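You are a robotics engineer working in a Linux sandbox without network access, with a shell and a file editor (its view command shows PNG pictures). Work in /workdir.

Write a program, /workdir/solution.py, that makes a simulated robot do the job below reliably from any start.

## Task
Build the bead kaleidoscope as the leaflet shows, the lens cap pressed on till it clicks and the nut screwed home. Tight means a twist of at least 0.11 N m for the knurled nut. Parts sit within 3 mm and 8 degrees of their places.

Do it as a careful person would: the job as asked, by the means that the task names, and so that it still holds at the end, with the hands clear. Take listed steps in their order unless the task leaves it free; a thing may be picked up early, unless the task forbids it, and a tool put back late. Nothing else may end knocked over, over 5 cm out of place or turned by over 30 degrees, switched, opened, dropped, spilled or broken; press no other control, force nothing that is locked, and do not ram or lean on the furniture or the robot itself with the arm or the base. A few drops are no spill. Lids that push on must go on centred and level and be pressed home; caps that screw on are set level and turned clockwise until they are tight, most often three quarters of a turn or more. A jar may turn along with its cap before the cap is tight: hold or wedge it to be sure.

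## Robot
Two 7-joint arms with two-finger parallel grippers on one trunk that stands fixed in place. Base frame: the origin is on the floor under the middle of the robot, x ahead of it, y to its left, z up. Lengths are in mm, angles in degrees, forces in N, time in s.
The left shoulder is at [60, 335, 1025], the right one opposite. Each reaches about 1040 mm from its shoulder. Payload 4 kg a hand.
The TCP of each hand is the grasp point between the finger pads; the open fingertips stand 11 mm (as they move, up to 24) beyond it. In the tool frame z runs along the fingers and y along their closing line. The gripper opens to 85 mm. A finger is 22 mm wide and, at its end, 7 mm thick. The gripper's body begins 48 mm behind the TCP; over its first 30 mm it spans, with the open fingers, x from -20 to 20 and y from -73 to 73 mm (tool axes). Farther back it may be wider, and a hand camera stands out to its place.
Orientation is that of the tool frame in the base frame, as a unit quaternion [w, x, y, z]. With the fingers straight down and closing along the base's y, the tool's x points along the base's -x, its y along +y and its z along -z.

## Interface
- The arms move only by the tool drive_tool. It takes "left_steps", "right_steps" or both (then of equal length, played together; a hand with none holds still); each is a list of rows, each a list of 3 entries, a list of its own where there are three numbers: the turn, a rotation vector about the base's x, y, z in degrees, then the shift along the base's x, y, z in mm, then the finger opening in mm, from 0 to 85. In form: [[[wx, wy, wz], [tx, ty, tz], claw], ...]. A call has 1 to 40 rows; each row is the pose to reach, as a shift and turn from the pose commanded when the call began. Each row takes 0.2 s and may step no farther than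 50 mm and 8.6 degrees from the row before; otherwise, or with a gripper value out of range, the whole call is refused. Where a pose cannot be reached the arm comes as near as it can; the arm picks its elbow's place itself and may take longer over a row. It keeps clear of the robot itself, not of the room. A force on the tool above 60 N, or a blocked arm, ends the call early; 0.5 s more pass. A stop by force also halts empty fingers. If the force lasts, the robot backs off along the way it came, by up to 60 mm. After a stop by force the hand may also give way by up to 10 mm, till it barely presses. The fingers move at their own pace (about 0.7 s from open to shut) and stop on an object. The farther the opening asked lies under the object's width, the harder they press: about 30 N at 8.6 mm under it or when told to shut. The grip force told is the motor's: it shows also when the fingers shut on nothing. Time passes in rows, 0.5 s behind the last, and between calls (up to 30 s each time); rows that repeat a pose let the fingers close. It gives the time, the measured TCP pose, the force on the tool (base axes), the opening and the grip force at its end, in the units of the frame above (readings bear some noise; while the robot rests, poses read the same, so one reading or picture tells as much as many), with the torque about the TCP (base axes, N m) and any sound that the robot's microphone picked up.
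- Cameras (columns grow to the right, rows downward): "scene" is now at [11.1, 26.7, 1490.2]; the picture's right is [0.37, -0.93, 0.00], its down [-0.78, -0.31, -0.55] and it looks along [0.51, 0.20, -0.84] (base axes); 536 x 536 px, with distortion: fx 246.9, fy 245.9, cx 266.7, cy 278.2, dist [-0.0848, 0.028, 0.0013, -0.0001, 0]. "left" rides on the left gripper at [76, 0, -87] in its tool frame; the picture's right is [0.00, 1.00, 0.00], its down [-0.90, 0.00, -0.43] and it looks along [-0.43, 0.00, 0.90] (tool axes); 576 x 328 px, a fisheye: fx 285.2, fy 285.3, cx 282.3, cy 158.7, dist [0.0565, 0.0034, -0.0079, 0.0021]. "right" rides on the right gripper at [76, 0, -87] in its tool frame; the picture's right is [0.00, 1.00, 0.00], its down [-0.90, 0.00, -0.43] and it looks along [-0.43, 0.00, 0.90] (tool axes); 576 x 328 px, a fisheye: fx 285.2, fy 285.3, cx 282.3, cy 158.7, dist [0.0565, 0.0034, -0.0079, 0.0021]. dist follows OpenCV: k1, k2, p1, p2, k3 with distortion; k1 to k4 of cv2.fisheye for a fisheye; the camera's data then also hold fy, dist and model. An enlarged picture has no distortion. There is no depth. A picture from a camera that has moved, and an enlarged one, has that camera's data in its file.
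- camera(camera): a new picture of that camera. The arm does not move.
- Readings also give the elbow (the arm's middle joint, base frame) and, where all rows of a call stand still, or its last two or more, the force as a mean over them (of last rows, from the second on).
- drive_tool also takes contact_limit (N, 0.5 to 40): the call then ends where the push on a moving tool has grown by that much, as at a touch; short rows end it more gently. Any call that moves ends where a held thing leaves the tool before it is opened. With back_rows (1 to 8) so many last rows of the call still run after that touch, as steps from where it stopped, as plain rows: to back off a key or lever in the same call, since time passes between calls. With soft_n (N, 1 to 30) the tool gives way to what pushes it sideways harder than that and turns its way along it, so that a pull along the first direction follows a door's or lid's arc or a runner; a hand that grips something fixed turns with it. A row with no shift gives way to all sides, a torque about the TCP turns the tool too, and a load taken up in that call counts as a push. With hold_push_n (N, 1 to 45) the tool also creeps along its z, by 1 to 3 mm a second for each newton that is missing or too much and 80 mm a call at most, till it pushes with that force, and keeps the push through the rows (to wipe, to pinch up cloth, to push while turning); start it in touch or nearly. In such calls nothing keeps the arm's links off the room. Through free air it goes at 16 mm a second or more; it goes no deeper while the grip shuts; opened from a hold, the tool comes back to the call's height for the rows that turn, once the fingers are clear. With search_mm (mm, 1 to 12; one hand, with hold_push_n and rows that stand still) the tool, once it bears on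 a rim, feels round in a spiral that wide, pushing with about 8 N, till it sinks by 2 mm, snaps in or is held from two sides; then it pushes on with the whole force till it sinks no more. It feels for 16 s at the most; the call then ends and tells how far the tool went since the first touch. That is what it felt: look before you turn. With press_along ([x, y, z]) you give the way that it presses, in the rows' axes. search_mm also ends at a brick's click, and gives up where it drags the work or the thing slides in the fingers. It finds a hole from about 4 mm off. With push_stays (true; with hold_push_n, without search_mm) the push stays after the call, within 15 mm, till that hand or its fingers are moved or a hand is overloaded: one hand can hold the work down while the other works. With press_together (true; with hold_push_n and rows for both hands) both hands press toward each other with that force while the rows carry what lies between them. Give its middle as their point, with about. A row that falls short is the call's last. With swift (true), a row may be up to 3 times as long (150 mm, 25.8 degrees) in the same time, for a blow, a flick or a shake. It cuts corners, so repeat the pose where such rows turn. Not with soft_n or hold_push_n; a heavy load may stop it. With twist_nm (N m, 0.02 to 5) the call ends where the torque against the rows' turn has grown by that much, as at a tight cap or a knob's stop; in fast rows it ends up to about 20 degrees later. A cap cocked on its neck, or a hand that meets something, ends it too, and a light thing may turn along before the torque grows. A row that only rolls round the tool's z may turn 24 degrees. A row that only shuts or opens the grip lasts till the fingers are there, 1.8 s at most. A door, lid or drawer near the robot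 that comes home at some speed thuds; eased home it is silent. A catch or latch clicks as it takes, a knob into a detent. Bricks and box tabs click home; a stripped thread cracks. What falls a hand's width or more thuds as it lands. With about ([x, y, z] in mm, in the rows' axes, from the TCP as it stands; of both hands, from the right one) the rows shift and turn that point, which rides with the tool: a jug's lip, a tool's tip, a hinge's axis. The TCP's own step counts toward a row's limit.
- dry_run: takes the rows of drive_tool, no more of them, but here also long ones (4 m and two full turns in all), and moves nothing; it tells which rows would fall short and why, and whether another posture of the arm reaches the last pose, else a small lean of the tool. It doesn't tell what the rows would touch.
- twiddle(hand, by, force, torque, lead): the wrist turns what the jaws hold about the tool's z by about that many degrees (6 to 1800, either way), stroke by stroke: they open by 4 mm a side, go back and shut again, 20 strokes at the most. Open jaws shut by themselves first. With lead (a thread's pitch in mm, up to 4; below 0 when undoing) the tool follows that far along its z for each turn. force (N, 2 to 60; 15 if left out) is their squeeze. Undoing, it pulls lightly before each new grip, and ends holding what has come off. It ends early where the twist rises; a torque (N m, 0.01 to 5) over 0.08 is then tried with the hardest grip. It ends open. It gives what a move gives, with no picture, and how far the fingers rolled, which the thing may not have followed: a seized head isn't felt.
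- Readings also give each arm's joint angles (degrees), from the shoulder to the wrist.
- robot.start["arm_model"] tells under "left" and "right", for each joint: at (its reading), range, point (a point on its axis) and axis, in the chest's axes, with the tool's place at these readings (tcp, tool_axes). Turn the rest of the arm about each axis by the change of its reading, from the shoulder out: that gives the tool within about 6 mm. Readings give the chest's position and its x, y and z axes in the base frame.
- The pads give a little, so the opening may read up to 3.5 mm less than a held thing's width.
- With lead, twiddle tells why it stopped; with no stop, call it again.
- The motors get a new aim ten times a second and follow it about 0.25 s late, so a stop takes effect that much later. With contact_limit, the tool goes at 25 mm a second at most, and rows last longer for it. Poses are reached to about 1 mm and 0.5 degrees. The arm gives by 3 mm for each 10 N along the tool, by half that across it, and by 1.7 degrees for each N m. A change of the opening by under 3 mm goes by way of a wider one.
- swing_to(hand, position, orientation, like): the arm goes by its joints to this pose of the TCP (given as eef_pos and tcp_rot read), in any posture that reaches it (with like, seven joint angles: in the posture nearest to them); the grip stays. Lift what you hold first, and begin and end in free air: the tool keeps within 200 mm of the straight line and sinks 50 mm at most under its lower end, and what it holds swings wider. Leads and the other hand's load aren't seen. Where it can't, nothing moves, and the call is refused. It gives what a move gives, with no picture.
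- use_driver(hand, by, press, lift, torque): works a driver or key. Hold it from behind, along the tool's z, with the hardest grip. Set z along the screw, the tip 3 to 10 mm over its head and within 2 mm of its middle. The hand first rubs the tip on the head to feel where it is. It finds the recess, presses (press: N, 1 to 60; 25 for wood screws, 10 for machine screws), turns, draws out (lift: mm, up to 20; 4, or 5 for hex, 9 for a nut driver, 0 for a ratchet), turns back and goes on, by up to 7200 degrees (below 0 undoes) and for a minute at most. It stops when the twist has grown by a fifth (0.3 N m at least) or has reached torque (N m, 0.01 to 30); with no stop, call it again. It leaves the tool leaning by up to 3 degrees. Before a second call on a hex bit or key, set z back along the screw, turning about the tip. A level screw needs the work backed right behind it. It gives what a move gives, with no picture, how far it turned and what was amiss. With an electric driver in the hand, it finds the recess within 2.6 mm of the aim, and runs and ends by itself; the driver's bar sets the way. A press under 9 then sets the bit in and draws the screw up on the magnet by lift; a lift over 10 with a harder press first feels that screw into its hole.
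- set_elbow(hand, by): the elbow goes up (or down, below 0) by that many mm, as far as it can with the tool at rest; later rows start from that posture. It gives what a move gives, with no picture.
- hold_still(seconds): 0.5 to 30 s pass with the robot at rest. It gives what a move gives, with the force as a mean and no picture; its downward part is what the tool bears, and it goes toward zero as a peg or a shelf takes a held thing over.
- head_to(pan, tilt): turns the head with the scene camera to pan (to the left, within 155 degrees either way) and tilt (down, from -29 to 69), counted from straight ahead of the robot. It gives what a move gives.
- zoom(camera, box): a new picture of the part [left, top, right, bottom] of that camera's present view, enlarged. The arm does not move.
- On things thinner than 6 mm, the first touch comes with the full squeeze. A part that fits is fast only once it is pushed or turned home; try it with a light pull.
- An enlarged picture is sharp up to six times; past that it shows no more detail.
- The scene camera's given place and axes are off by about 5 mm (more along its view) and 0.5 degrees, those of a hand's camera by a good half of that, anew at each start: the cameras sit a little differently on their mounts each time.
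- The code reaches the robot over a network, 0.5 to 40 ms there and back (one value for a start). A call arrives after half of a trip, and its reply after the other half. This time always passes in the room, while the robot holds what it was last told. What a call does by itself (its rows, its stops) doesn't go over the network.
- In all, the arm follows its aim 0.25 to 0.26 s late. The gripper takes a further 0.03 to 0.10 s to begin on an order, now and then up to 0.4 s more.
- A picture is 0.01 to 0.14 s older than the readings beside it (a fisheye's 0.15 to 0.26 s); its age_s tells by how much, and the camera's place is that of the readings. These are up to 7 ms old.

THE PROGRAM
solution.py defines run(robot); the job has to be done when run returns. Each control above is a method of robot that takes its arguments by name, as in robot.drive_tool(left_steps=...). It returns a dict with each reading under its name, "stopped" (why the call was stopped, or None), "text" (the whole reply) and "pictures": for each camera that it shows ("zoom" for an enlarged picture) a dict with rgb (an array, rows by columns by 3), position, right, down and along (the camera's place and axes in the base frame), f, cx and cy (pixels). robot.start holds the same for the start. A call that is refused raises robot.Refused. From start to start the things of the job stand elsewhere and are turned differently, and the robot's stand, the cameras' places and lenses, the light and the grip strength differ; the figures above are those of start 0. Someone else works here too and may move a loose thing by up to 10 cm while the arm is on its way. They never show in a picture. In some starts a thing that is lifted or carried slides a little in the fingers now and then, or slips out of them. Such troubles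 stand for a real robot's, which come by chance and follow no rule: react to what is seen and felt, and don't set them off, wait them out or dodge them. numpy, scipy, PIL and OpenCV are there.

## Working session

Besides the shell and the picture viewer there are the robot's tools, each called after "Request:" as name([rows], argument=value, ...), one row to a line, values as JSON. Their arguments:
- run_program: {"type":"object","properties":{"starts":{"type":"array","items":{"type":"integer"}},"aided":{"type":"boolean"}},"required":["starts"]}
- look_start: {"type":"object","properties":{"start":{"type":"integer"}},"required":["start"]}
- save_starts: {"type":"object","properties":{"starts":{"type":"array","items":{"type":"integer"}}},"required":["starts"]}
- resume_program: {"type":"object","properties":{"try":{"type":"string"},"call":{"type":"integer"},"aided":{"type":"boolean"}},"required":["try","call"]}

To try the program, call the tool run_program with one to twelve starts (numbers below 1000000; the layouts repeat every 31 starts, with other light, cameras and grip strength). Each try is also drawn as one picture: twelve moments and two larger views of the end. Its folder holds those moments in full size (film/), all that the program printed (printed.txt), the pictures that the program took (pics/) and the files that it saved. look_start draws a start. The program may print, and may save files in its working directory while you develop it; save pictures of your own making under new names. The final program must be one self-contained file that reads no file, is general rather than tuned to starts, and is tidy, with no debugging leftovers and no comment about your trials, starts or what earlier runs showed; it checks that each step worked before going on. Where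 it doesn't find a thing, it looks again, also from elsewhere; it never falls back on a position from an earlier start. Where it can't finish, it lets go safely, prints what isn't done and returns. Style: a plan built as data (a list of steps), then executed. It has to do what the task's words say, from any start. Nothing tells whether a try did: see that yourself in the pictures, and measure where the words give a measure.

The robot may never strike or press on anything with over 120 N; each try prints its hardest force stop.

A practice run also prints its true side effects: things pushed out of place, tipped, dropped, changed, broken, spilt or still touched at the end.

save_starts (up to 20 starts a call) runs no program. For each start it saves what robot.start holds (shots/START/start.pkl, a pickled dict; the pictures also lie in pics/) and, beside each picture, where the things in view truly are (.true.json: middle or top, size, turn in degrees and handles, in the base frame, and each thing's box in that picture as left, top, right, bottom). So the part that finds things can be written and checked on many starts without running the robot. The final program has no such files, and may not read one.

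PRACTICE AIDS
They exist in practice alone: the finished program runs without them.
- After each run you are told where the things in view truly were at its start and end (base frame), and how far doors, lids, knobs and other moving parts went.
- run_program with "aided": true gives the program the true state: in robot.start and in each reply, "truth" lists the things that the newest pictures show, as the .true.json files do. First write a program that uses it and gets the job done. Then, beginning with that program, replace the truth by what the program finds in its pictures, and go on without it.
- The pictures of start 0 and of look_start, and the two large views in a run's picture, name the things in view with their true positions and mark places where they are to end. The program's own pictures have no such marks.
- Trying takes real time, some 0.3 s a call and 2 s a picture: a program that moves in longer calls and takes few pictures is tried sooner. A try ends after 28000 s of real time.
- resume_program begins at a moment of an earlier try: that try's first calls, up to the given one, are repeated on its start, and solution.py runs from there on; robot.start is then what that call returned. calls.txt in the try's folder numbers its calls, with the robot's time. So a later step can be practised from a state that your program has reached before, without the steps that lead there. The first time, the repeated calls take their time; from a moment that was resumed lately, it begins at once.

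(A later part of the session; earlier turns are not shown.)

```bash
cd /workdir/dev && wc -l src/*.py && cat src/10_geometry.py src/20_vision.py
```

```text
  101 src/10_geometry.py
  236 src/20_vision.py
   31 src/30_board.py
  178 src/35_parts.py
  154 src/38_bench.py
  146 src/40_hand.py
   81 src/50_grasps.py
  607 src/60_builder.py
 1534 total
from copy import copy
from dataclasses import dataclass
from functools import lru_cache
from itertools import product

import cv2
import numpy as np
from scipy.optimize import minimize
from scipy.spatial.transform import Rotation

UP = np.array([0.0, 0.0, 1.0])


class Trouble(Exception):
    """A step did not work out; it may be tried again."""


# ---------------------------------------------------------------- geometry

def heading(yaw):
    return np.array([np.cos(np.radians(yaw)), np.sin(np.radians(yaw)), 0.0])


def bearing(vector):
    return float(np.degrees(np.arctan2(vector[1], vector[0])))


def wrap(angle, period=360.0):
    return (angle + period / 2) % period - period / 2


def turn(vector):
    """Rotation matrix of a rotation vector in degrees."""
    return cv2.Rodrigues(np.radians(np.asarray(vector, float)))[0]


def turn_of(matrix):
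    return Rotation.from_matrix(matrix).as_rotvec(degrees=True)


def unit(vector):
    return vector / np.linalg.norm(vector, axis=-1, keepdims=True)


def flat(vector):
    """Length in the horizontal plane."""
    return np.linalg.norm(np.asarray(vector)[..., :2], axis=-1)


def tool_frame(yaw, pitch):
    """Fingers down, leaning toward yaw by pitch, the camera on that side."""
    ahead = heading(yaw)
    c, s = np.cos(np.radians(pitch)), np.sin(np.radians(pitch))
    x, z = c * ahead + s * UP, s * ahead - c * UP
    return np.stack([x, np.cross(z, x), z], axis=1)


@dataclass
class Pose:
    """A place and three axes. A part's place is the middle of its underside."""
    at: np.ndarray
    axes: np.ndarray

    def __call__(self, points):
        return np.asarray(points, float) @ self.axes.T + self.at

    def __mul__(self, other):
        return Pose(self(other.at), self.axes @ other.axes)

    def inverse(self):
        return Pose(-self.axes.T @ self.at, self.axes.T)

    def shifted(self, by):
        return Pose(self.at + by, self.axes)

    def turned(self, angle, pivot):
        """Turned anticlockwise about the upright axis through pivot."""
        axes = turn([0, 0, angle])
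        return Pose(pivot + axes @ (self.at - pivot), axes @ self.axes)

    @property
    def yaw(self):
        return bearing(self.axes[:, 0])

    @property
    def tilt(self):
        return float(np.degrees(np.arccos(np.clip(self.axes[2, 2], -1, 1))))


def standing(at, yaw=0.0):
    return Pose(np.array(at, float), turn([0, 0, yaw]))


def tool_yaw(tool):
    return bearing(tool.axes[:, 1]) + 90


def angle_between(one, other):
    return float(np.linalg.norm(turn_of(one.axes @ other.axes.T)))


# ---------------------------------------------------------------- pictures

FAINT_EDGE = 3.0


class Outline:
    """Points along a thing's visible edges, with each edge's direction."""

    def __init__(self, points, along):
        self.points, self.along = np.asarray(points, float), np.asarray(along, float)

    def __add__(self, other):
        return Outline(np.vstack([self.points, other.points]), np.vstack([self.along, other.along]))

    def placed(self, pose):
        return Outline(pose(self.points), self.along @ pose.axes.T)

    def where(self, keep):
        return Outline(self.points[keep], self.along[keep])


def rings(*circles, x=0.0, count=72):
    """Level circles, each given as (radius, height), round an upright axis."""
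    angle = np.linspace(0, 2 * np.pi, count, endpoint=False)
    out = np.stack([np.cos(angle), np.sin(angle), 0 * angle], axis=1)
    return Outline(np.vstack([r * out + [x, 0, z] for r, z in circles]),
                   np.vstack([np.cross(UP, out)] * len(circles)))


def lines(*segments, count=16):
    share = np.linspace(0.06, 0.94, count)[:, None]
    ends = np.array(segments, float)
    return Outline(np.vstack([a + share * (b - a) for a, b in ends]),
                   np.repeat(unit(ends[:, 1] - ends[:, 0]), count, axis=0))


def polygon(corners, count=16):
    return lines(*zip(corners, np.roll(corners, 1, axis=0)), count=count)


def flanks(camera, x, radius, bottom, top):
    """The two lines that bound an upright cylinder as seen from camera."""
    aside = radius * heading(bearing(camera - [x, 0, 0]) + 90)
    return lines(*(([x, 0, bottom] + side * aside, [x, 0, top] + side * aside) for side in (1, -1)), count=30)


def lying_cylinder(radius, height, sides, ends):
    """What shows from above of a cylinder that lies along x: its sides from one x to another, and its ends."""
    angle = np.linspace(0.25, np.pi - 0.25, int(2.5 * radius))
    out = np.stack([0 * angle, np.cos(angle), np.sin(angle)], axis=1)
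    straight = lines(*([[x, y, height] for x in sides] for y in (radius, -radius)), count=int(2 * np.ptp(sides)))
    return sum((Outline([x, 0, height] + 0.96 * radius * out, np.cross([1, 0, 0], out)) for x in ends), straight)


def edge_tensor(image, blur):
    """Per pixel: the colour gradient as a vector of doubled angle, and its squared size."""
    smooth = cv2.GaussianBlur(image, (0, 0), blur)
    gx = cv2.Sobel(smooth, cv2.CV_32F, 1, 0, scale=blur / 8)
    gy = cv2.Sobel(smooth, cv2.CV_32F, 0, 1, scale=blur / 8)
    over_colours = np.ones((1, 3), np.float32)
    return np.dstack([cv2.transform(term, over_colours)
                      for term in (gx * gx - gy * gy, 2 * gx * gy, gx * gx + gy * gy)])


def pick_pixels(image, pixels):
    """Interpolated values at (column, row) places; zero outside the picture."""
    pixels = np.asarray(pixels, np.float32)
    grid = pixels if pixels.ndim == 3 else pixels[None]
    values = cv2.remap(image, grid, None, cv2.INTER_LINEAR, borderMode=cv2.BORDER_CONSTANT)
    return values if pixels.ndim == 3 else values[0]


def level_grid(pose, half, step):
    """Points of a level rectangle about a pose; rows run along its y, columns along its x."""
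    xs, ys = (np.arange(-h, h + step / 2, step) for h in np.broadcast_to(half, 2))
    x, y = np.meshgrid(xs, ys)
    return pose(np.dstack([x, y, 0 * x]))


def given_pose(picture):
    axes = np.stack([picture["right"], picture["down"], picture["along"]], axis=1)
    return Pose(np.array(picture["position"], float), Rotation.from_matrix(axes).as_matrix())


class View:
    """A picture with the pose of the camera that took it."""

    def __init__(self, picture, pose=None):
        self.lens = picture
        self.rgb = picture["rgb"].astype(np.float32)
        self.pose = pose or given_pose(picture)
        self.tensors = {}
        self.clear = cv2.erode(np.ones(self.rgb.shape[:2], np.float32), np.ones((9, 9)), borderValue=0)

    def project(self, points):
        local = (np.asarray(points, float) - self.pose.at) @ self.pose.axes
        depth = np.maximum(local[..., 2], 1e-3)
        x, y = local[..., 0] / depth, local[..., 1] / depth
        lens, k = self.lens, self.lens.get("dist")
        if lens.get("model") == "fisheye":
            radius = np.hypot(x, y) + 1e-12
            angle = np.arctan(radius)
            scale = angle * np.polyval([k[3], k[2], k[1], k[0], 1], angle ** 2) / radius
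            x, y = x * scale, y * scale
        elif k is not None:
            r2 = x * x + y * y
            scale = np.polyval([k[4], k[1], k[0], 1], r2)
            x, y = (x * scale + 2 * k[2] * x * y + k[3] * (r2 + 2 * x * x),
                    y * scale + k[2] * (r2 + 2 * y * y) + 2 * k[3] * x * y)
        return np.stack([lens["cx"] + lens["f"] * x, lens["cy"] + lens.get("fy", lens["f"]) * y], axis=-1) - 0.5

    def onto_level(self, points, height):
        """Where the lines of sight through these points cross a height."""
        rays = points - self.pose.at
        return self.pose.at + rays * (height - self.pose.at[2]) / rays[..., 2:]

    def pixel_size(self, point):
        return float((point - self.pose.at) @ self.pose.axes[:, 2]) / self.lens["f"]

    def colours(self, points):
        return pick_pixels(self.rgb, self.project(points))

    def hide(self, corners):
        """From now on, disregard what lies behind this convex body."""
        cv2.fillConvexPoly(self.clear, cv2.convexHull(self.project(corners).astype(np.int32)), 0)

    def without(self, corners):
        other = copy(self)
        other.clear = self.clear.copy()
        other.hide(corners)
        return other

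    def shows(self, points):
        return pick_pixels(self.clear, self.project(points))

    def edges_on(self, outline, blur):
        """For each outline point: squared gradient across the outline, and in all. blur is in mm."""
        blur = max(0.8, round(2.5 * blur / self.pixel_size(outline.points.mean(axis=0))) / 2.5)
        if blur not in self.tensors:
            self.tensors[blur] = edge_tensor(self.rgb, blur)
        pixels = self.project(outline.points)
        dx, dy = unit(self.project(outline.points + 0.1 * outline.along) - pixels).T
        c, s, size = pick_pixels(self.tensors[blur], pixels).T
        return np.maximum(size - c * (dx * dx - dy * dy) - s * 2 * dx * dy, 0) / 2, size

    def evidence(self, outline, blur):
        """Each point of the outline that lies on an edge counts up to 1; clutter cancels out."""
        across, size = self.edges_on(outline, blur)
        return float(self.shows(outline.points) @ ((2 * across - size) / (size + FAINT_EDGE ** 2)))

    def match(self, outline, blur=0.3):
        """The share of the outline, as far as it shows, that the picture bears out."""
        return self.evidence(outline, blur) / max(self.shows(outline.points).sum(), len(outline.points) / 2)

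    def search(self, outline, yaws, middle, half, count):
        """The best few level poses of an outline within half mm of middle, best first."""
        if half > 50 and np.ptp(outline.points[:, 2]) > 3:      # its look changes across the picture
            tiles = level_grid(standing(middle), 40 * (half // 40), 80).reshape(-1, 3)
            return [pose for tile in tiles for pose in self.search(outline, yaws, tile, 42, 2)]
        level = outline.points[:, 2].mean() * UP
        step = max(0.45, self.pixel_size(middle + level))
        edge = int(flat(outline.points).max() * 1.15 / step) + 2
        grid = level_grid(standing(middle + level), step * (int(half / step) + edge), step)
        c, s, size = cv2.split(edge_tensor(self.colours(grid), 1.2))
        weight = self.shows(grid) / (size + FAINT_EDGE ** 2)
        fields, scores = (c * weight, s * weight), []
        for yaw in yaws:
            placed = outline.placed(standing(middle, yaw))
            spots, onward = (self.onto_level(placed.points + t * placed.along, grid[0, 0, 2]) for t in (0, 0.1))
            columns, rows = np.clip(np.round((spots - middle)[:, :2] / step).astype(int) + edge, 0, 2 * edge).T
            dx, dy = unit(onward - spots)[:, :2].T
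            kernels = np.zeros((2, 2 * edge + 1, 2 * edge + 1), np.float32)
            np.add.at(kernels, (0, rows, columns), dy * dy - dx * dx)
            np.add.at(kernels, (1, rows, columns), -2 * dx * dy)
            scores.append(sum(cv2.matchTemplate(*pair, cv2.TM_CCORR) for pair in zip(fields, kernels)))
        score, which = np.max(scores, axis=0) / len(outline.points), np.argmax(scores, axis=0)
        found = []
        while len(found) < count and score.max() > 0.25:
            row, column = np.unravel_index(score.argmax(), score.shape)
            found.append(standing(grid[row + edge, column + edge] - level, yaws[which[row, column]]))
            cv2.circle(score, (int(column), int(row)), int(8 / step), -1, -1)
        return found


def fit(views, outline, pose, free="xy", blurs=(0.6, 0.3, 0.15)):
    """The pose at which the outline lies best on the edges in these views. free names shifts
    (x, y, z) and turns (a, b about x, y; c about z); blurs are in mm, from coarse to fine."""
    index = ["xyzabc".index(name) for name in free]
    pivot = outline.points.mean(axis=0)
    degrees = np.degrees(1 / np.linalg.norm(outline.points - pivot, axis=1).mean())
    for blur in blurs:
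        start, middle = pose, pose(pivot)
        shown = [view.shows(pose(outline.points)) for view in views]
        sight = unit(middle - np.mean([view.pose.at for view in views], axis=0))
        ways = np.stack([[1, 0, 0], [0, 1, 0], 4 * sight], axis=1)

        def posed(values):
            change = np.zeros(6)
            change[index] = values
            axes = turn(degrees * change[3:]) @ start.axes
            return Pose(middle + ways @ change[:3] - axes @ pivot, axes)

        def misfit(values):
            placed = outline.placed(posed(values))
            return -sum(np.mean(part * view.edges_on(placed, blur)[0] ** 0.25) for view, part in zip(views, shown))

        step = max(blur, views[0].pixel_size(middle))
        pose = posed(minimize(misfit, np.zeros(len(index)), method="Nelder-Mead",
                              options={"initial_simplex": step * np.eye(len(index) + 1, len(index), -1),
                                       "xatol": step / 15, "fatol": 2e-3}).x)
    return pose


def nudge(view, outline, pose, span):
    """The pose shifted level, by up to span mm, to where the outline matches best."""
    shifts = level_grid(standing([0, 0, 0]), span, 0.8).reshape(-1, 3)
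    return max((pose.shifted(by) for by in shifts), key=lambda there: view.match(outline.placed(there), 0.5))


# The hand camera as it is built, and the edges of the open finger pads, in the tool frame.
MOUNT = Pose(np.array([76.3, 0.0, -86.4]), turn([0, 0, 90]) @ turn([-25.5, 0, 0]))
PAD_EDGES = [((11, 49.55, -26), (11, 49.55, 7)), ((11, 44.35, -26), (11, 44.35, 7)),
             ((10.5, 44.5, 8.5), (10.5, 49.5, 8.5)), ((11, 44.5, -26.5), (11, 49.5, -26.5)),
             ((-7, 42.75, 11), (7, 42.75, 11)), ((-11, 42.8, -22), (-11, 42.8, 6))]
PADS = lines(*PAD_EDGES, *(np.array(PAD_EDGES) * [1, -1, 1]))


def measure_mount(picture):
    """Where the camera really sits on the hand, from how it sees the open fingers."""
    view = View(picture, MOUNT)
    steps = np.arange(-6, 6.1, 0.75)
    guesses = [standing(MOUNT.axes @ [x, y, z]) for x in steps for y in steps for z in (-4, 0, 4)]
    pads = max(guesses, key=lambda pose: view.match(PADS.placed(pose), 0.55))
    return fit([view], PADS, pads, "xyz", (0.6, 0.3)).inverse() * MOUNT
```

```bash
cd /workdir/dev && cat src/30_board.py src/35_parts.py
```

```text
# ---------------------------------------------------------------- the bead board

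DESK_HEIGHT = 740.0                  # of any desk, roughly; the views of the board then tell it exactly
FELT_HALF = np.array([243.0, 123.0])
RIM_WIDTH, RIM_HEIGHT = 7.0, 3.5
FELT_OVER_DESK = 9.0
FELT_EDGE = polygon([[*(FELT_HALF * sign), 3] for sign in ((1, 1), (-1, 1), (-1, -1), (1, -1))], count=80)


def blueness(rgb):
    return (rgb[..., 2] - rgb[..., 0]) / (rgb.sum(axis=-1) + 30.0)


def find_board(view):
    """The board's pose (x along it, y away from the robot): the rectangle of its size
    that is most blue against its surround. None if there is no such thing in view."""
    step = 5.0
    grid = level_grid(standing([650, 100, DESK_HEIGHT]), (600, 900), step)
    blue = blueness(view.colours(grid))
    patch = level_grid(standing([0, 0, 0]), 320, step)
    best, board = 0.09, None
    for yaw in np.arange(0, 180, 2.0):
        beyond = (np.abs(patch @ turn([0, 0, yaw]))[..., :2] - FELT_HALF).max(axis=2)
        inside, around = (beyond < 0) & (beyond > -40), (beyond >= 0) & (beyond < 30)
        contrast = cv2.filter2D(blue, -1, inside / inside.sum() - around / around.sum())
        if contrast.max() > best:
            at = grid.reshape(-1, 3)[contrast.argmax()]
            best, board = contrast.max(), standing(at, yaw if heading(yaw + 90) @ at > 0 else yaw - 180)
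    return board


# ---------------------------------------------------------------- the parts

AXLE_OFFSET, AXLE_HEIGHT = 28.6, 157.0
MOUTH_HEIGHT, BOSS_HEIGHT = 99.0, 97.0
PRISM_LENGTH = 78.0


def triangle(radius, height):
    return polygon([radius * heading(yaw) + height * UP for yaw in (0, 120, 240)])


def colour_between(view, pose, inner, outer, height):
    """Mean colour of what shows of a level annulus."""
    points = pose(rings(*((r, height) for r in np.linspace(inner, outer, 6))).points)
    return np.average(view.colours(points), axis=0, weights=view.shows(points) + 1e-6)


def is_brass(colour):
    return blueness(colour) < -0.05 and colour[1] > 0.6 * colour[0] or colour.min() > 200      # or white with glare


def plain_grey(view, pose):
    colours = view.colours(pose(rings((2, PRISM_LENGTH), (4, PRISM_LENGTH)).points))
    return abs(blueness(colours.mean(axis=0))) < 0.14 and colours.std(axis=0).mean() < 30


def white_in_brass(view, pose):
    lens, rim = colour_between(view, pose, 0, 11, 12), colour_between(view, pose, 15, 19, 12)
    return is_brass(rim) and lens[2] > min(rim[2] + 15, 200)


def white_with_hole(view, pose):
    face, hole = colour_between(view, pose, 4.6, 5.6, 14), colour_between(view, pose, 0, 2, 14)
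    return abs(blueness(face)) < 0.13 and hole.sum() < 0.9 * face.sum()


def blue_beads(view, pose):
    return blueness(colour_between(view, pose, 18, 33, 6)) > 0


def red_beads(view, pose):
    red, green, blue = colour_between(view, pose, 18, 33, 6)
    return red > 1.3 * max(green, blue)


def brass_with_hole(view, pose):
    face, hole = colour_between(view, pose, 6, 11, 15), colour_between(view, pose, 0, 2, 15)
    return is_brass(face) and hole.sum() < 0.9 * face.sum()


def dark_inside(view, pose):
    return colour_between(view, pose, 0, 12, 16)[0] < colour_between(view, pose, 17, 21, 16)[0]


def dark_bands(view, pose):
    dark, bright = (view.colours(pose([[way * x, y, 13] for way in (1, -1) for x in xs for y in (-4, 4)]))
                    for xs in ((18, 21, 24), (0, 8, 33)))
    return dark.mean() < 0.9 * bright.mean() and abs(blueness(dark.mean(axis=0))) < 0.14


def white_side(view, pose):
    side = colour_between(view, pose, 0, 4, 12)
    return abs(blueness(side)) < 0.13 and side[2] > colour_between(view, pose, 13, 16, 3)[2]


def brass_side(radius):
    def looks(view, pose):
        strip = view.colours(pose([[1, radius * np.cos(a), radius * (1 + np.sin(a))] for a in np.linspace(0.7, 2.44, 12)]))
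        return blueness(strip.mean(axis=0)) < -0.18 and all(map(is_brass, strip[::3]))
    return looks


def brass_rim(view, pose):
    return is_brass(colour_between(view, pose, 18, 20, 12))


@dataclass(frozen=True)
class Grip:
    pitch: float           # the tool's lean
    low: float             # the fingertips' height over the part's underside
    cost: float
    turn: float = 0.0      # how much further the tool leans before it puts a fallen part down
    along: float = 0.0     # how far from its middle a lying part is gripped


def leaning_grips(*lows):
    """Best is the lean at which the camera looks straight down on the held part."""
    return tuple(Grip(pitch, low, cost + 2 * rank) for rank, low in enumerate(lows)
                 for pitch, cost in ((36, 0), (25, 1), (10, 2.5), (48, 3)))


@dataclass(eq=False)
class Part:
    name: str
    columns: tuple         # its bulk as upright cylinders: (x, radius, top)
    face: Outline          # edges in one level plane: what is searched for
    outline: Outline       # all edges seen from above: what is measured by
    looks: object = None   # tells by colour whether an outline found is this part
    width: float = 0.0     # between the fingers
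    grips: tuple = ()
    seat: tuple = (0, 0, 0)    # its place in the tube's frame, whose x points at the axle
    period: float = 0.0    # the turn after which it looks the same again; 0 if it is round
    enough: float = 0.66   # the share of its face that must show in a picture

    @property
    def radius(self):
        return max(abs(x) + radius for x, radius, _ in self.columns)

    @property
    def height(self):
        return max(top for _, _, top in self.columns)

    @property
    def yaws(self):
        return np.arange(0, max(self.period, 1), 6)

    @property
    def freedom(self):
        return "xyc" if self.period else "xy"

    def hull(self):
        return np.vstack([rings((radius + 1, 0), (radius + 1, top), x=x, count=16).points
                          for x, radius, top in self.columns])


WHEEL = dict(columns=((0, 38, 5), (0, 9, 17)), face=rings((38, 5), (36, 5)),
             outline=rings((38, 5), (36, 5), (9, 17), (4.25, 17), (3.3, 16.1)), width=18, grips=leaning_grips(8))
TUBE = Part("tube", ((0, 31, 6), (0, 17.2, MOUTH_HEIGHT), (AXLE_OFFSET, 6, BOSS_HEIGHT), (AXLE_OFFSET, 3, AXLE_HEIGHT)),
            rings((17.2, 99), (14.4, 99)), rings((17.2, 99), (15.2, 99), (14.05, 97.8)), width=34.4,
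            grips=(Grip(15, 84, 0), Grip(28, 82, 0.5), Grip(4, 84, 2), Grip(60, 55, 4)))
PRISM = Part("mirror prism", ((0, 13.2, PRISM_LENGTH),), triangle(12.9, PRISM_LENGTH),
             triangle(13.15, PRISM_LENGTH - 0.3) + triangle(12.4, PRISM_LENGTH), plain_grey,
             19.8, leaning_grips(60), (0, 0, 20), 120)
CAP = Part("lens cap", ((0, 20.5, 12),), rings((20.4, 12), (13.3, 12)),
           rings((20.5, 11), (19.6, 12), (13.8, 12), (13.1, 11.3)), white_in_brass,
           41, leaning_grips(2, 5.5), (0, 0, 91))
COLLAR = Part("spacer collar", ((0, 6.5, 14),), rings((6.5, 14), (3.5, 14)),
              rings((6.5, 14), (4.1, 14), (3.3, 13.2), (3.3, 0.8)), white_with_hole,
              13, leaning_grips(2, 6), (AXLE_OFFSET, 0, 97.5))
BLUE_WHEEL = Part("blue wheel", looks=blue_beads, seat=(AXLE_OFFSET, 0, 112), **WHEEL)
RED_WHEEL = Part("red wheel", looks=red_beads, seat=(AXLE_OFFSET, 0, 129), **WHEEL)
NUT = Part("knurled nut", ((0, 13.2, 15),), rings((12.8, 15), (3.5, 15)),
           rings((12.95, 14.2), (12.15, 15), (4.28, 15), (3.35, 14.1)), brass_with_hole,
           26, (Grip(0, 2, -8), Grip(0, 6, -6)) + leaning_grips(2, 6), (AXLE_OFFSET, 0, 146))
RING = Part("wooden ring", ((0, 23, 16),), rings((23, 16), (15.5, 16)), rings((23, 16), (15.5, 16)), dark_inside)
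LOOSE_PARTS = (BLUE_WHEEL, RED_WHEEL, CAP, NUT, PRISM, COLLAR)
FOOT = rings((31, 3))




def fallen(part, columns, outline, looks, width, period, righting, enough=0.66):
    """A part on its side (x toward its top) or upside down. If the righting grip
    is out of reach, it is first carried as it lies to a better place."""
    carrying = tuple(Grip(pitch, righting.low + higher, 15 + pitch / 10 + higher + abs(along) / 10, along=along)
                     for pitch in (0, 18, 34) for higher in (0, 4) for along in (0, 20, -20)[:len(columns)])
    return Part(part.name, columns, outline, outline, looks, width, (righting, *carrying), period=period, enough=enough)


BANDS = lines(*(([x, y, 0], [x, 0, 19.8]) for x in (-27, -15, 15, 27) for y in (-11.4, 11.4)),
              *(([x, y, 0], [x + 12, y, 0]) for x in (-27, 15) for y in (-11.4, 11.4)))
FALLEN_PARTS = (
    fallen(PRISM, tuple((x, 11.5, 20) for x in range(-28, 29, 14)), BANDS, dark_bands, 20, 180, Grip(-18, 0.5, 0, 90)),
    fallen(COLLAR, ((0, 7.5, 13),), lying_cylinder(6.5, 6.5, (-7, 7), (-7, 7)), white_side, 13, 180, Grip(0, 1.5, 0, 70)),
    fallen(NUT, ((0, 13.2, 26),), lying_cylinder(12.9, 13, (-2.5, 7.5), (-2.5, 7.5))
           + lying_cylinder(7, 13, (-7.5, -2.5), (-7.5,)), brass_side(13), 26, 360, Grip(0, 7, 0, 72), 0.52),
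    fallen(NUT, NUT.columns, rings((12.95, 9.2), (12.15, 10), (7, 15), (4.28, 15), (3.35, 14.1)),
           brass_with_hole, 26, 0, Grip(-18, 2, 0, 90), 0.55),
    fallen(CAP, ((0, 20.5, 41),), lying_cylinder(20.5, 20.5, (-6, 6), (-6, 6)), brass_side(20.5), 41, 180,
           Grip(0, 14, 0, 70), 0.58),
    fallen(CAP, CAP.columns, rings((20.5, 11.5), (18.6, 12), (17.5, 11)), brass_rim, 41, 0, Grip(-18, 2, 0, 90)),
    *(fallen(wheel, ((0, 38, 17),), rings((38, 17), (36, 17)), wheel.looks, 76, 0, Grip(-28, 8, 0, 103))
      for wheel in (BLUE_WHEEL, RED_WHEEL)))


def postures(part):
    """All the ways in which this part may rest, upright first."""
    return [other for other in (TUBE, *LOOSE_PARTS, RING, *FALLEN_PARTS) if other.name == part.name]
```

```bash
cd /workdir/dev && cat src/38_bench.py
```

```text
# ---------------------------------------------------------------- what is known of the desk

class Bench:
    """The board, where each thing stands, and which parts are on the tube."""

    def __init__(self, board):
        self.board, self.places, self.fitted, self.dismissed = board, {}, [TUBE], []

    def loose(self):
        return [part for part in LOOSE_PARTS if part not in self.fitted]

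    def posture(self, part):
        """The way the part rests on the desk; None if its place is not known."""
        return next((posture for posture in postures(part) if posture in self.places), None)

    def forget(self, part):
        self.places.pop(self.posture(part), None)

    def place(self, posture, pose):
        self.forget(posture)
        self.places[posture] = pose

    def beyond_felt(self, points):
        return (np.abs(self.board.inverse()(points)[..., :2]) - FELT_HALF).max(axis=-1)

    def level(self, at):
        """The height of the felt or the desk at this place."""
        return self.board.at[2] - (FELT_OVER_DESK if self.beyond_felt(at) > RIM_WIDTH else 0)

    def tube_columns(self):
        return [(x + part.seat[0], radius, top + part.seat[2])
                for part in self.fitted for x, radius, top in part.columns]

    def columns(self):
        """Everything that stands on the desk, as rows of x, y, top and radius."""
        return np.array([[*pose([x, 0, top]), radius] for part, pose in self.places.items()
                         for x, radius, top in (self.tube_columns() if part is TUBE else part.columns)]).reshape(-1, 4)

    def gaps(self, points):
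        """How far these points keep from each thing, from the board's rim and from the leaflet behind it."""
        columns = self.columns()
        aside = flat(points[:, None, :2] - columns[:, :2]) - columns[:, 3]
        things = np.maximum(aside, points[:, 2:] - columns[:, 2]).min(axis=0)
        _, across, up = self.board.inverse()(points).T
        rim = np.maximum(np.abs(self.beyond_felt(points) - RIM_WIDTH / 2) - RIM_WIDTH / 2, up - RIM_HEIGHT)
        hindmost = (self.board.inverse()(columns[:, :3])[:, 1] + columns[:, 3]).max(initial=0)
        leaflet = np.where(up < 275, max(FELT_HALF[1], hindmost) + 25 + 0.25 * up - across, np.inf)
        return np.array([*things, rim.min(), leaflet.min()])

    def set_on_surface(self, view, part, pose, lift=0.0):
        """The pose moved along the line of sight till the part stands on what is under it."""
        up = (part.face.points[:, 2].mean() + lift) * UP
        return Pose(view.onto_level(pose.at + up, self.level(pose.at) + up[2]) - up, pose.axes)

    def sight_part(self, view, part, middle, half, by_colour=True):
        """(match, pose) of the best sighting of a loose part in one posture, or None."""
        found = []
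        for pose in view.search(part.face, part.yaws, middle, half, 4):
            pose = self.set_on_surface(view, part, pose)
            if not by_colour or part.looks(view, pose) and not self.ruled_out(part, pose):
                pose = fit([view], part.face, pose, part.freedom, (0.6,))
                found.append((view.match(part.face.placed(pose), 0.5), pose))
        return max((seen for seen in found if seen[0] > part.enough), key=lambda seen: seen[0], default=None)

    def ruled_out(self, part, pose):
        return any(other is part and flat(at - pose.at) < 6 for other, at in self.dismissed)

    def unhidden(self, view, pose, outline):
        """What the tube and the parts on it leave in sight of an outline in the tube's frame."""
        camera, points = pose.inverse()(view.pose.at), outline.points
        keep = np.ones(len(points), bool)
        for x, radius, top in self.tube_columns():
            under = top - points[:, 2]
            crossing = points + (camera - points) * (under / (camera[2] - points[:, 2]))[:, None]
            keep &= (under < 3.5) | (flat(crossing - [x, 0, 0]) > radius - 0.3)
        return outline.where(keep)

    def axle_outline(self, view, pose):
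        """What shows of the axle and of the topmost part on it, in the tube's frame."""
        outline, bottom = rings((6, BOSS_HEIGHT), x=AXLE_OFFSET, count=40), BOSS_HEIGHT
        for part in self.fitted:
            if part.seat[0]:
                outline, bottom = part.face.placed(standing(part.seat)), part.seat[2] + part.height
        if bottom < AXLE_HEIGHT:
            outline += rings((1.9, AXLE_HEIGHT), (2.8, AXLE_HEIGHT - 1), x=AXLE_OFFSET, count=24)
            outline += flanks(pose.inverse()(view.pose.at), AXLE_OFFSET, 2.9, bottom, AXLE_HEIGHT - 1)
        return self.unhidden(view, pose, outline)

    def tube_outline(self, view, pose):
        """What shows of the tube and the parts on it, in the tube's frame."""
        outline = FOOT + (CAP.outline.placed(standing(CAP.seat)) if CAP in self.fitted else TUBE.outline)
        if NUT in self.fitted:
            outline += RED_WHEEL.face.placed(standing(RED_WHEEL.seat))
        return self.unhidden(view, pose, outline) + self.axle_outline(view, pose)

    def tube_match(self, view, pose):
        return view.match(self.tube_outline(view, pose).placed(pose), 0.5)

    def sight_tube(self, view, middle, half):
        """(match, pose) of the tube with what is on it, or None: first its widest top, then its turn."""
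        top = [part for part in self.fitted if part not in (PRISM, COLLAR, NUT)][-1]
        seat, known, found = standing(top.seat), self.places.get(TUBE), []

        def support(there):
            usual = known is not None and flat(there.at - known.at) < 8 and abs(wrap(there.yaw - known.yaw)) < 12
            return around.evidence(self.tube_outline(view, there).placed(there), 1.0) * (1.5 if usual else 1)

        for pose in view.search(top.face.placed(standing(top.seat[2] * UP)), (0,), middle, half, 4):
            pose = self.set_on_surface(view, top, pose, top.seat[2]).shifted(top.seat[2] * UP)
            pose = fit([view], top.face, pose, "xy", (0.6,))
            if view.match(top.face.placed(pose), 0.5) > 0.55:
                body = rings((top.radius + 2 if top.seat[0] else 23, top.face.points[0, 2]))
                around = view.without(pose((body if top.seat[0] else body + rings((33, 3 - top.seat[2]))).points))
                pose = max((standing(pose.at, yaw) * seat.inverse() for yaw in range(0, 360, 3)), key=support)
                pose = fit([view], self.tube_outline(view, pose), pose, "xyc", (0.6, 0.3))
                if top.seat[0] or view.match(FOOT.placed(pose), 0.9) > 0.5:
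                    found.append((self.tube_match(view, pose), pose))
        return max((seen for seen in found if seen[0] > 0.5), key=lambda seen: seen[0], default=None)

    def shows_at_seat(self, view, part, tube):
        return any(view.match(part.face.placed(pose), 0.5) > 0.42 and (part is NUT or part.looks(view, pose))
                   for pose in view.search(part.face, part.yaws, tube(part.seat), 3, 1))

    def mask(self, view, part):
        """Keep a known thing from being taken for another one in this view."""
        for x, radius, top in self.tube_columns() if part is TUBE else part.columns:
            depth = 5 if radius > 35 else top
            view.hide(self.places[part](rings((radius + 1, top), (radius, top - depth), x=x, count=24).points))

    def note(self, views, parts):
        """Take from these views where these things stand. Returns those that were seen."""
        seen = []
        for part in (TUBE, *LOOSE_PARTS, RING, *FALLEN_PARTS):
            upright, sightings = postures(part)[0], []
            for view in views if part in parts and upright not in seen else ():
                middle = view.onto_level(view.pose([0, 0, 100]), self.board.at[2])
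                half = 0.6 * view.pixel_size(middle) * view.rgb.shape[0]
                sightings.append(self.sight_tube(view, middle, half) if part is TUBE
                                 else self.sight_part(view, part, middle, half))
            if any(sightings):
                self.place(part, max(filter(None, sightings), key=lambda sighting: sighting[0])[1])
                seen.append(upright)
            if any(sightings) or part in (TUBE, RING) and part in self.places:
                for view in views:
                    self.mask(view, part)
        return seen

    def without(self, parts):
        """The same bench with these parts taken away."""
        other = copy(self)
        other.places = {part: pose for part, pose in self.places.items() if part not in parts}
        return other
```

```bash
cd /workdir/dev && cat src/40_hand.py src/50_grasps.py
```

```text
# ---------------------------------------------------------------- the arms

WRIST_BEHIND_TCP = 309.0
WRIST_NEAREST, WRIST_FARTHEST = 275.0, 712.0


def fingertip(opening):
    """How far the fingertips stand beyond the TCP."""
    return float(np.interp(opening, [0, 14, 28, 40, 56, 70, 85], [23.8, 24.2, 23.7, 22.4, 19.5, 15.8, 10.8]))


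def finger_corners(opening):
    corners = np.array([[x, opening / 2 + y, z] for x in (-12.5, 12.5) for y, z in
                        ((-1.5, -40), (-1.5, fingertip(opening) + 1.5), (9, fingertip(opening) + 1.5), (24, -40))])
    return corners, corners * [1, -1, 1]


@lru_cache(None)
def hand_bulk(opening):
    """Points that fill the fingers, the gripper, its camera and the wrist, in the tool frame."""
    y, tip = opening / 2, fingertip(opening)
    boxes = [((-11, 11), (y, y + 7.5), (tip - 19, tip), 4), ((-11, 11), (y, y + 15), (tip - 38, tip - 19), 7),
             ((-17, 17), (y, y + 32), (tip - 60, tip - 38), 9), ((-20, 20), (0, 70), (-95, -48), 10),
             ((-38, 38), (0, 43), (-142, -80), 14), ((-46, 46), (0, 46), (-310, -142), 23),
             ((55, 95), (0, 18), (-110, -72), 10), ((40, 85), (0, 47), (-190, -140), 16)]
    half = np.vstack([list(product(*(np.linspace(a, b, int((b - a) / step) + 2) for a, b in sides)))
                      for *sides, step in boxes])
    return np.vstack([half, half * [1, -1, 1]])


def between(start, goal, shares):
    twist = turn_of(goal.axes @ start.axes.T)
    return [Pose(start.at + share * (goal.at - start.at), turn(share * twist) @ start.axes) for share in shares]


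class Hand:
    """One arm and its gripper. aim is the pose last commanded, pose the one last measured."""

    def __init__(self, robot, side):
        self.robot, self.side, self.sounds = robot, side, ""
        self.shoulder = np.add(robot.start["chest position"], robot.start["arm_model"][side]["point"][1])
        self.read(robot.start)
        self.aim, self.opening = self.pose, min(self.width, 85.0)

    def read(self, reply):
        def value(name):
            return np.array(reply[f"{self.side}_{name}"], float)
        self.pose = Pose(value("eef_pos"), Rotation.from_quat(np.roll(value("tcp_rot"), -1)).as_matrix())
        self.force, self.torque = value("contact_force"), value("wrist_torque")
        self.width, self.joints = float(value("gripper_width")), value("joint angles")
        self.stopped = reply["stopped"]
        self.sounds += str(reply.get("heard", ""))

    def azimuth(self, point):
        return bearing(point - self.shoulder)

    def wrist_distance(self, pose):
        return float(np.linalg.norm(pose([0, 0, -WRIST_BEHIND_TCP]) - self.shoulder))

    def reaches(self, *poses):
        return all(WRIST_NEAREST <= self.wrist_distance(pose) <= WRIST_FARTHEST for pose in poses)

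    def within_reach(self, pose):
        """The pose, moved level toward or away from the shoulder as far as it takes."""
        outward = heading(self.azimuth(pose([0, 0, -WRIST_BEHIND_TCP])))
        options = (pose.shifted(way * by * outward) for by in range(0, 600, 4) for way in (1, -1))
        return next((option for option in options if self.reaches(option)), pose)

    def drive(self, poses, **options):
        """One call through these poses. True if it ran to its end."""
        rows = [[turn_of(pose.axes @ self.aim.axes.T).tolist(), (pose.at - self.aim.at).tolist(), float(self.opening)]
                for pose in poses]
        self.read(self.robot.drive_tool(**{f"{self.side}_steps": rows}, **options))
        off = max(np.linalg.norm(self.pose.at - poses[-1].at), 2 * angle_between(self.pose, poses[-1]))
        arrived = not self.stopped and (off < 3.5 or np.linalg.norm(self.force) > 6)
        self.aim = poses[-1] if arrived else self.pose
        return arrived

    def move(self, goal, step=45.0, **options):
        """A straight move that starts and ends softly, at most step mm a row. True if it arrived."""
        count = int(np.pi / 2 * max(np.linalg.norm(goal.at - self.aim.at) / step, angle_between(self.aim, goal) / 8)) + 1
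        poses = between(self.aim, goal, (1 - np.cos(np.arange(1, count + 1) * np.pi / count)) / 2) + [goal]
        return all(self.drive(poses[first:first + 40], **options) for first in range(0, len(poses), 40))

    def go(self, goal, **options):
        if not (self.move(goal, **options) or not self.stopped and self.move(goal, **options)):
            raise Trouble(f"the {self.side} hand did not get through ({self.stopped or 'out of reach'})")

    def steer(self, goal):
        """A short move that makes up for the gap between the commanded and the measured place."""
        self.drive([goal.shifted(self.aim.at - self.pose.at)] * 2)

    def feel(self, by, step, limit=3.0):
        """A slow, even move that ends at a touch. True if it touched."""
        count = min(40, int(np.linalg.norm(by) / step) + 1)
        poses = between(self.aim, self.aim.shifted(by), np.arange(1, count + 1) / count)
        return not self.drive(poses, contact_limit=limit)

    def roll(self, angle, pivot, step, lead=0.0, **options):
        """Turn clockwise about an upright axis, sinking by lead mm a turn. Returns the angle turned."""
        start, before = self.aim, self.pose
        angles = np.linspace(0, angle, int(abs(angle) / step) + 2)[1:]
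        poses = [start.turned(-a, pivot).shifted(-lead * a / 360 * UP) for a in angles]
        if self.drive(poses, **options):
            return angle
        return np.sign(angle) * ((np.sign(angle) * (tool_yaw(before) - tool_yaw(self.pose)) + 5) % 360 - 5)

    def set_fingers(self, opening):
        self.opening = float(np.clip(opening, 0, 85))
        self.drive([self.aim] * 2)

    def swing(self, goal, like):
        """Go by the joints, into the posture nearest to like."""
        quaternion = np.roll(Rotation.from_matrix(goal.axes).as_quat(), 1)
        self.read(self.robot.swing_to(hand=self.side, position=goal.at.tolist(),
                                      orientation=quaternion.tolist(), like=[float(a) for a in like]))
        self.aim = self.pose
        self.go(goal)

    def swing_elbow_up(self, goal):
        ahead = self.azimuth(goal.at)
        self.swing(goal, [-ahead, 20, 0, 100, 0, 45, wrap(ahead - tool_yaw(goal))])


class Eye:
    """The camera on a hand."""

    def __init__(self, hand):
        self.hand, self.lens = hand, hand.robot.start["pictures"][hand.side]
        self.mount = measure_mount(self.lens)
        self.offset = (given_pose(self.lens) * MOUNT.inverse()).at - hand.pose.at

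    def zoom(self, points, margin=6):
        """An enlarged picture that holds these points."""
        pixels = View(self.lens, self.hand.pose * self.mount).project(points).reshape(-1, 2)
        size = np.array(self.lens["rgb"].shape[1::-1])
        half = np.clip(np.ptp(pixels, axis=0).max() / 2 + margin, 48, size.min() / 2)
        middle = np.clip((pixels.min(axis=0) + pixels.max(axis=0)) / 2, half, size - half)
        box = [int(edge) for edge in (*(middle - half), *(middle + half))]
        picture = self.hand.robot.zoom(camera=self.hand.side, box=box)["pictures"]["zoom"]
        view = View(picture, (given_pose(picture) * MOUNT.inverse() * self.mount).shifted(-self.offset))
        for finger in finger_corners(self.hand.width):
            view.hide(self.hand.pose(finger))
        return view


# ---------------------------------------------------------------- choosing grasps and places

CLEAR_HEIGHT = AXLE_HEIGHT + 22      # over the felt: whatever travels keeps above this
EASY_REACH = 555.0                   # from the shoulder, level
YAW_PLAY = 125.0                     # how far the wrist is turned from straight ahead, at most


@dataclass
class Grasp:
    grip: Grip
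    yaw: float
    opening: float

    def tool(self, part, pose):
        """The tool's pose for this grasp on a part standing at pose."""
        yaw, middle = self.yaw, pose.at
        if part is PRISM:            # one finger on a face, the other on the edge opposite
            yaw += wrap(pose.yaw + 90 - yaw, 60)
            middle = middle + 3.3 * heading(max((pose.yaw + corner for corner in (0, 120, 240)),
                                                key=lambda edge: abs(heading(edge) @ heading(yaw + 90))))
        elif part.period:            # across a part that lies on its side
            yaw += wrap(pose.yaw - yaw, 180)
            middle = pose([self.grip.along, 0, 0])
        axes, side = tool_frame(yaw, self.grip.pitch), np.copysign(1, self.grip.pitch)
        lowest_corner = middle + self.grip.low * UP - side * max(2, 11 - abs(self.grip.pitch) / 4) * heading(yaw)
        return Pose(lowest_corner - axes @ [-11 * side, 0, fingertip(part.width)], axes)


def crowding(gaps):
    """The cost of passing so close to things; infinite if too close."""
    return np.inf if gaps.min() < 1 else 0.25 * np.sum(np.maximum(7 - gaps, 0) ** 2)


def grasp_yaws(part, pose, grip):
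    if part is PRISM:
        return pose.yaw + np.arange(30, 360, 60)
    return pose.yaw + np.arange(0, 360, (part.period if grip.turn else min(part.period, 180)) or 10)


def choose_grasp(bench, hand, part):
    """The grasp that keeps best clear of everything and that the arm reaches with ease, or None."""
    pose = bench.places[part]
    ahead, options = hand.azimuth(pose.at), []
    askew = part in FALLEN_PARTS and np.abs(bench.beyond_felt(pose(part.hull())) - RIM_WIDTH / 2).min() < 3
    for grip, play in product(part.grips, (16, 8)):
        for yaw in grasp_yaws(part, pose, grip):
            twist = abs(wrap(yaw - ahead))
            cost = grip.cost + twist / 40 + (play < 16) + (part is TUBE) * abs(wrap(yaw - pose.yaw)) / 30
            if twist <= YAW_PLAY - abs(grip.pitch) and not (askew and grip.turn):
                options.append((cost, Grasp(grip, yaw, min(part.width + play, 85))))
    best, choice = np.inf, None
    for cost, grasp in sorted(options, key=lambda option: option[0]):
        tool = grasp.tool(part, pose)
        if cost < best and hand.reaches(tool, tool.shifted(CLEAR_HEIGHT * UP * (part is not TUBE))):
            cost += crowding(bench.gaps(tool(hand_bulk(grasp.opening))))
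            if cost < best:
                best, choice = cost, grasp
    return choice


def spot_cost(bench, hand, part, at, distance=EASY_REACH):
    """How badly a place suits a part: it should be at easy reach and leave room round the others."""
    cost = (max(abs(flat(at - hand.shoulder) - distance) - 25, 0) / 30) ** 2
    cost += max(bench.board.inverse()(at)[1] - 30, 0) / 20
    if part is TUBE:
        cost += (max(flat(at - hand.shoulder * [1, -1, 1]) - 900, 0) / 20) ** 2      # for the other arm
    for other, pose in bench.places.items():
        if other is not part:
            room = flat(at - pose.at) - part.radius - other.radius
            wanted = 15 if other is RING else 75 if TUBE in (part, other) else 35
            cost += np.inf if room < 6 else (max(wanted - room, 0) / 18) ** 2
    return cost if bench.beyond_felt(at) < -part.radius - 6 else np.inf


def free_spots(bench, hand, part, start, distance=EASY_REACH):
    """Places on the felt for a part that comes from start, best first."""
    spots = level_grid(bench.board, FELT_HALF, 12).reshape(-1, 3)
    costs = np.array([spot_cost(bench, hand, part, at, distance) + flat(at - start) / 150 for at in spots])
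    return [spots[index] for index in np.argsort(costs) if np.isfinite(costs[index])]
```

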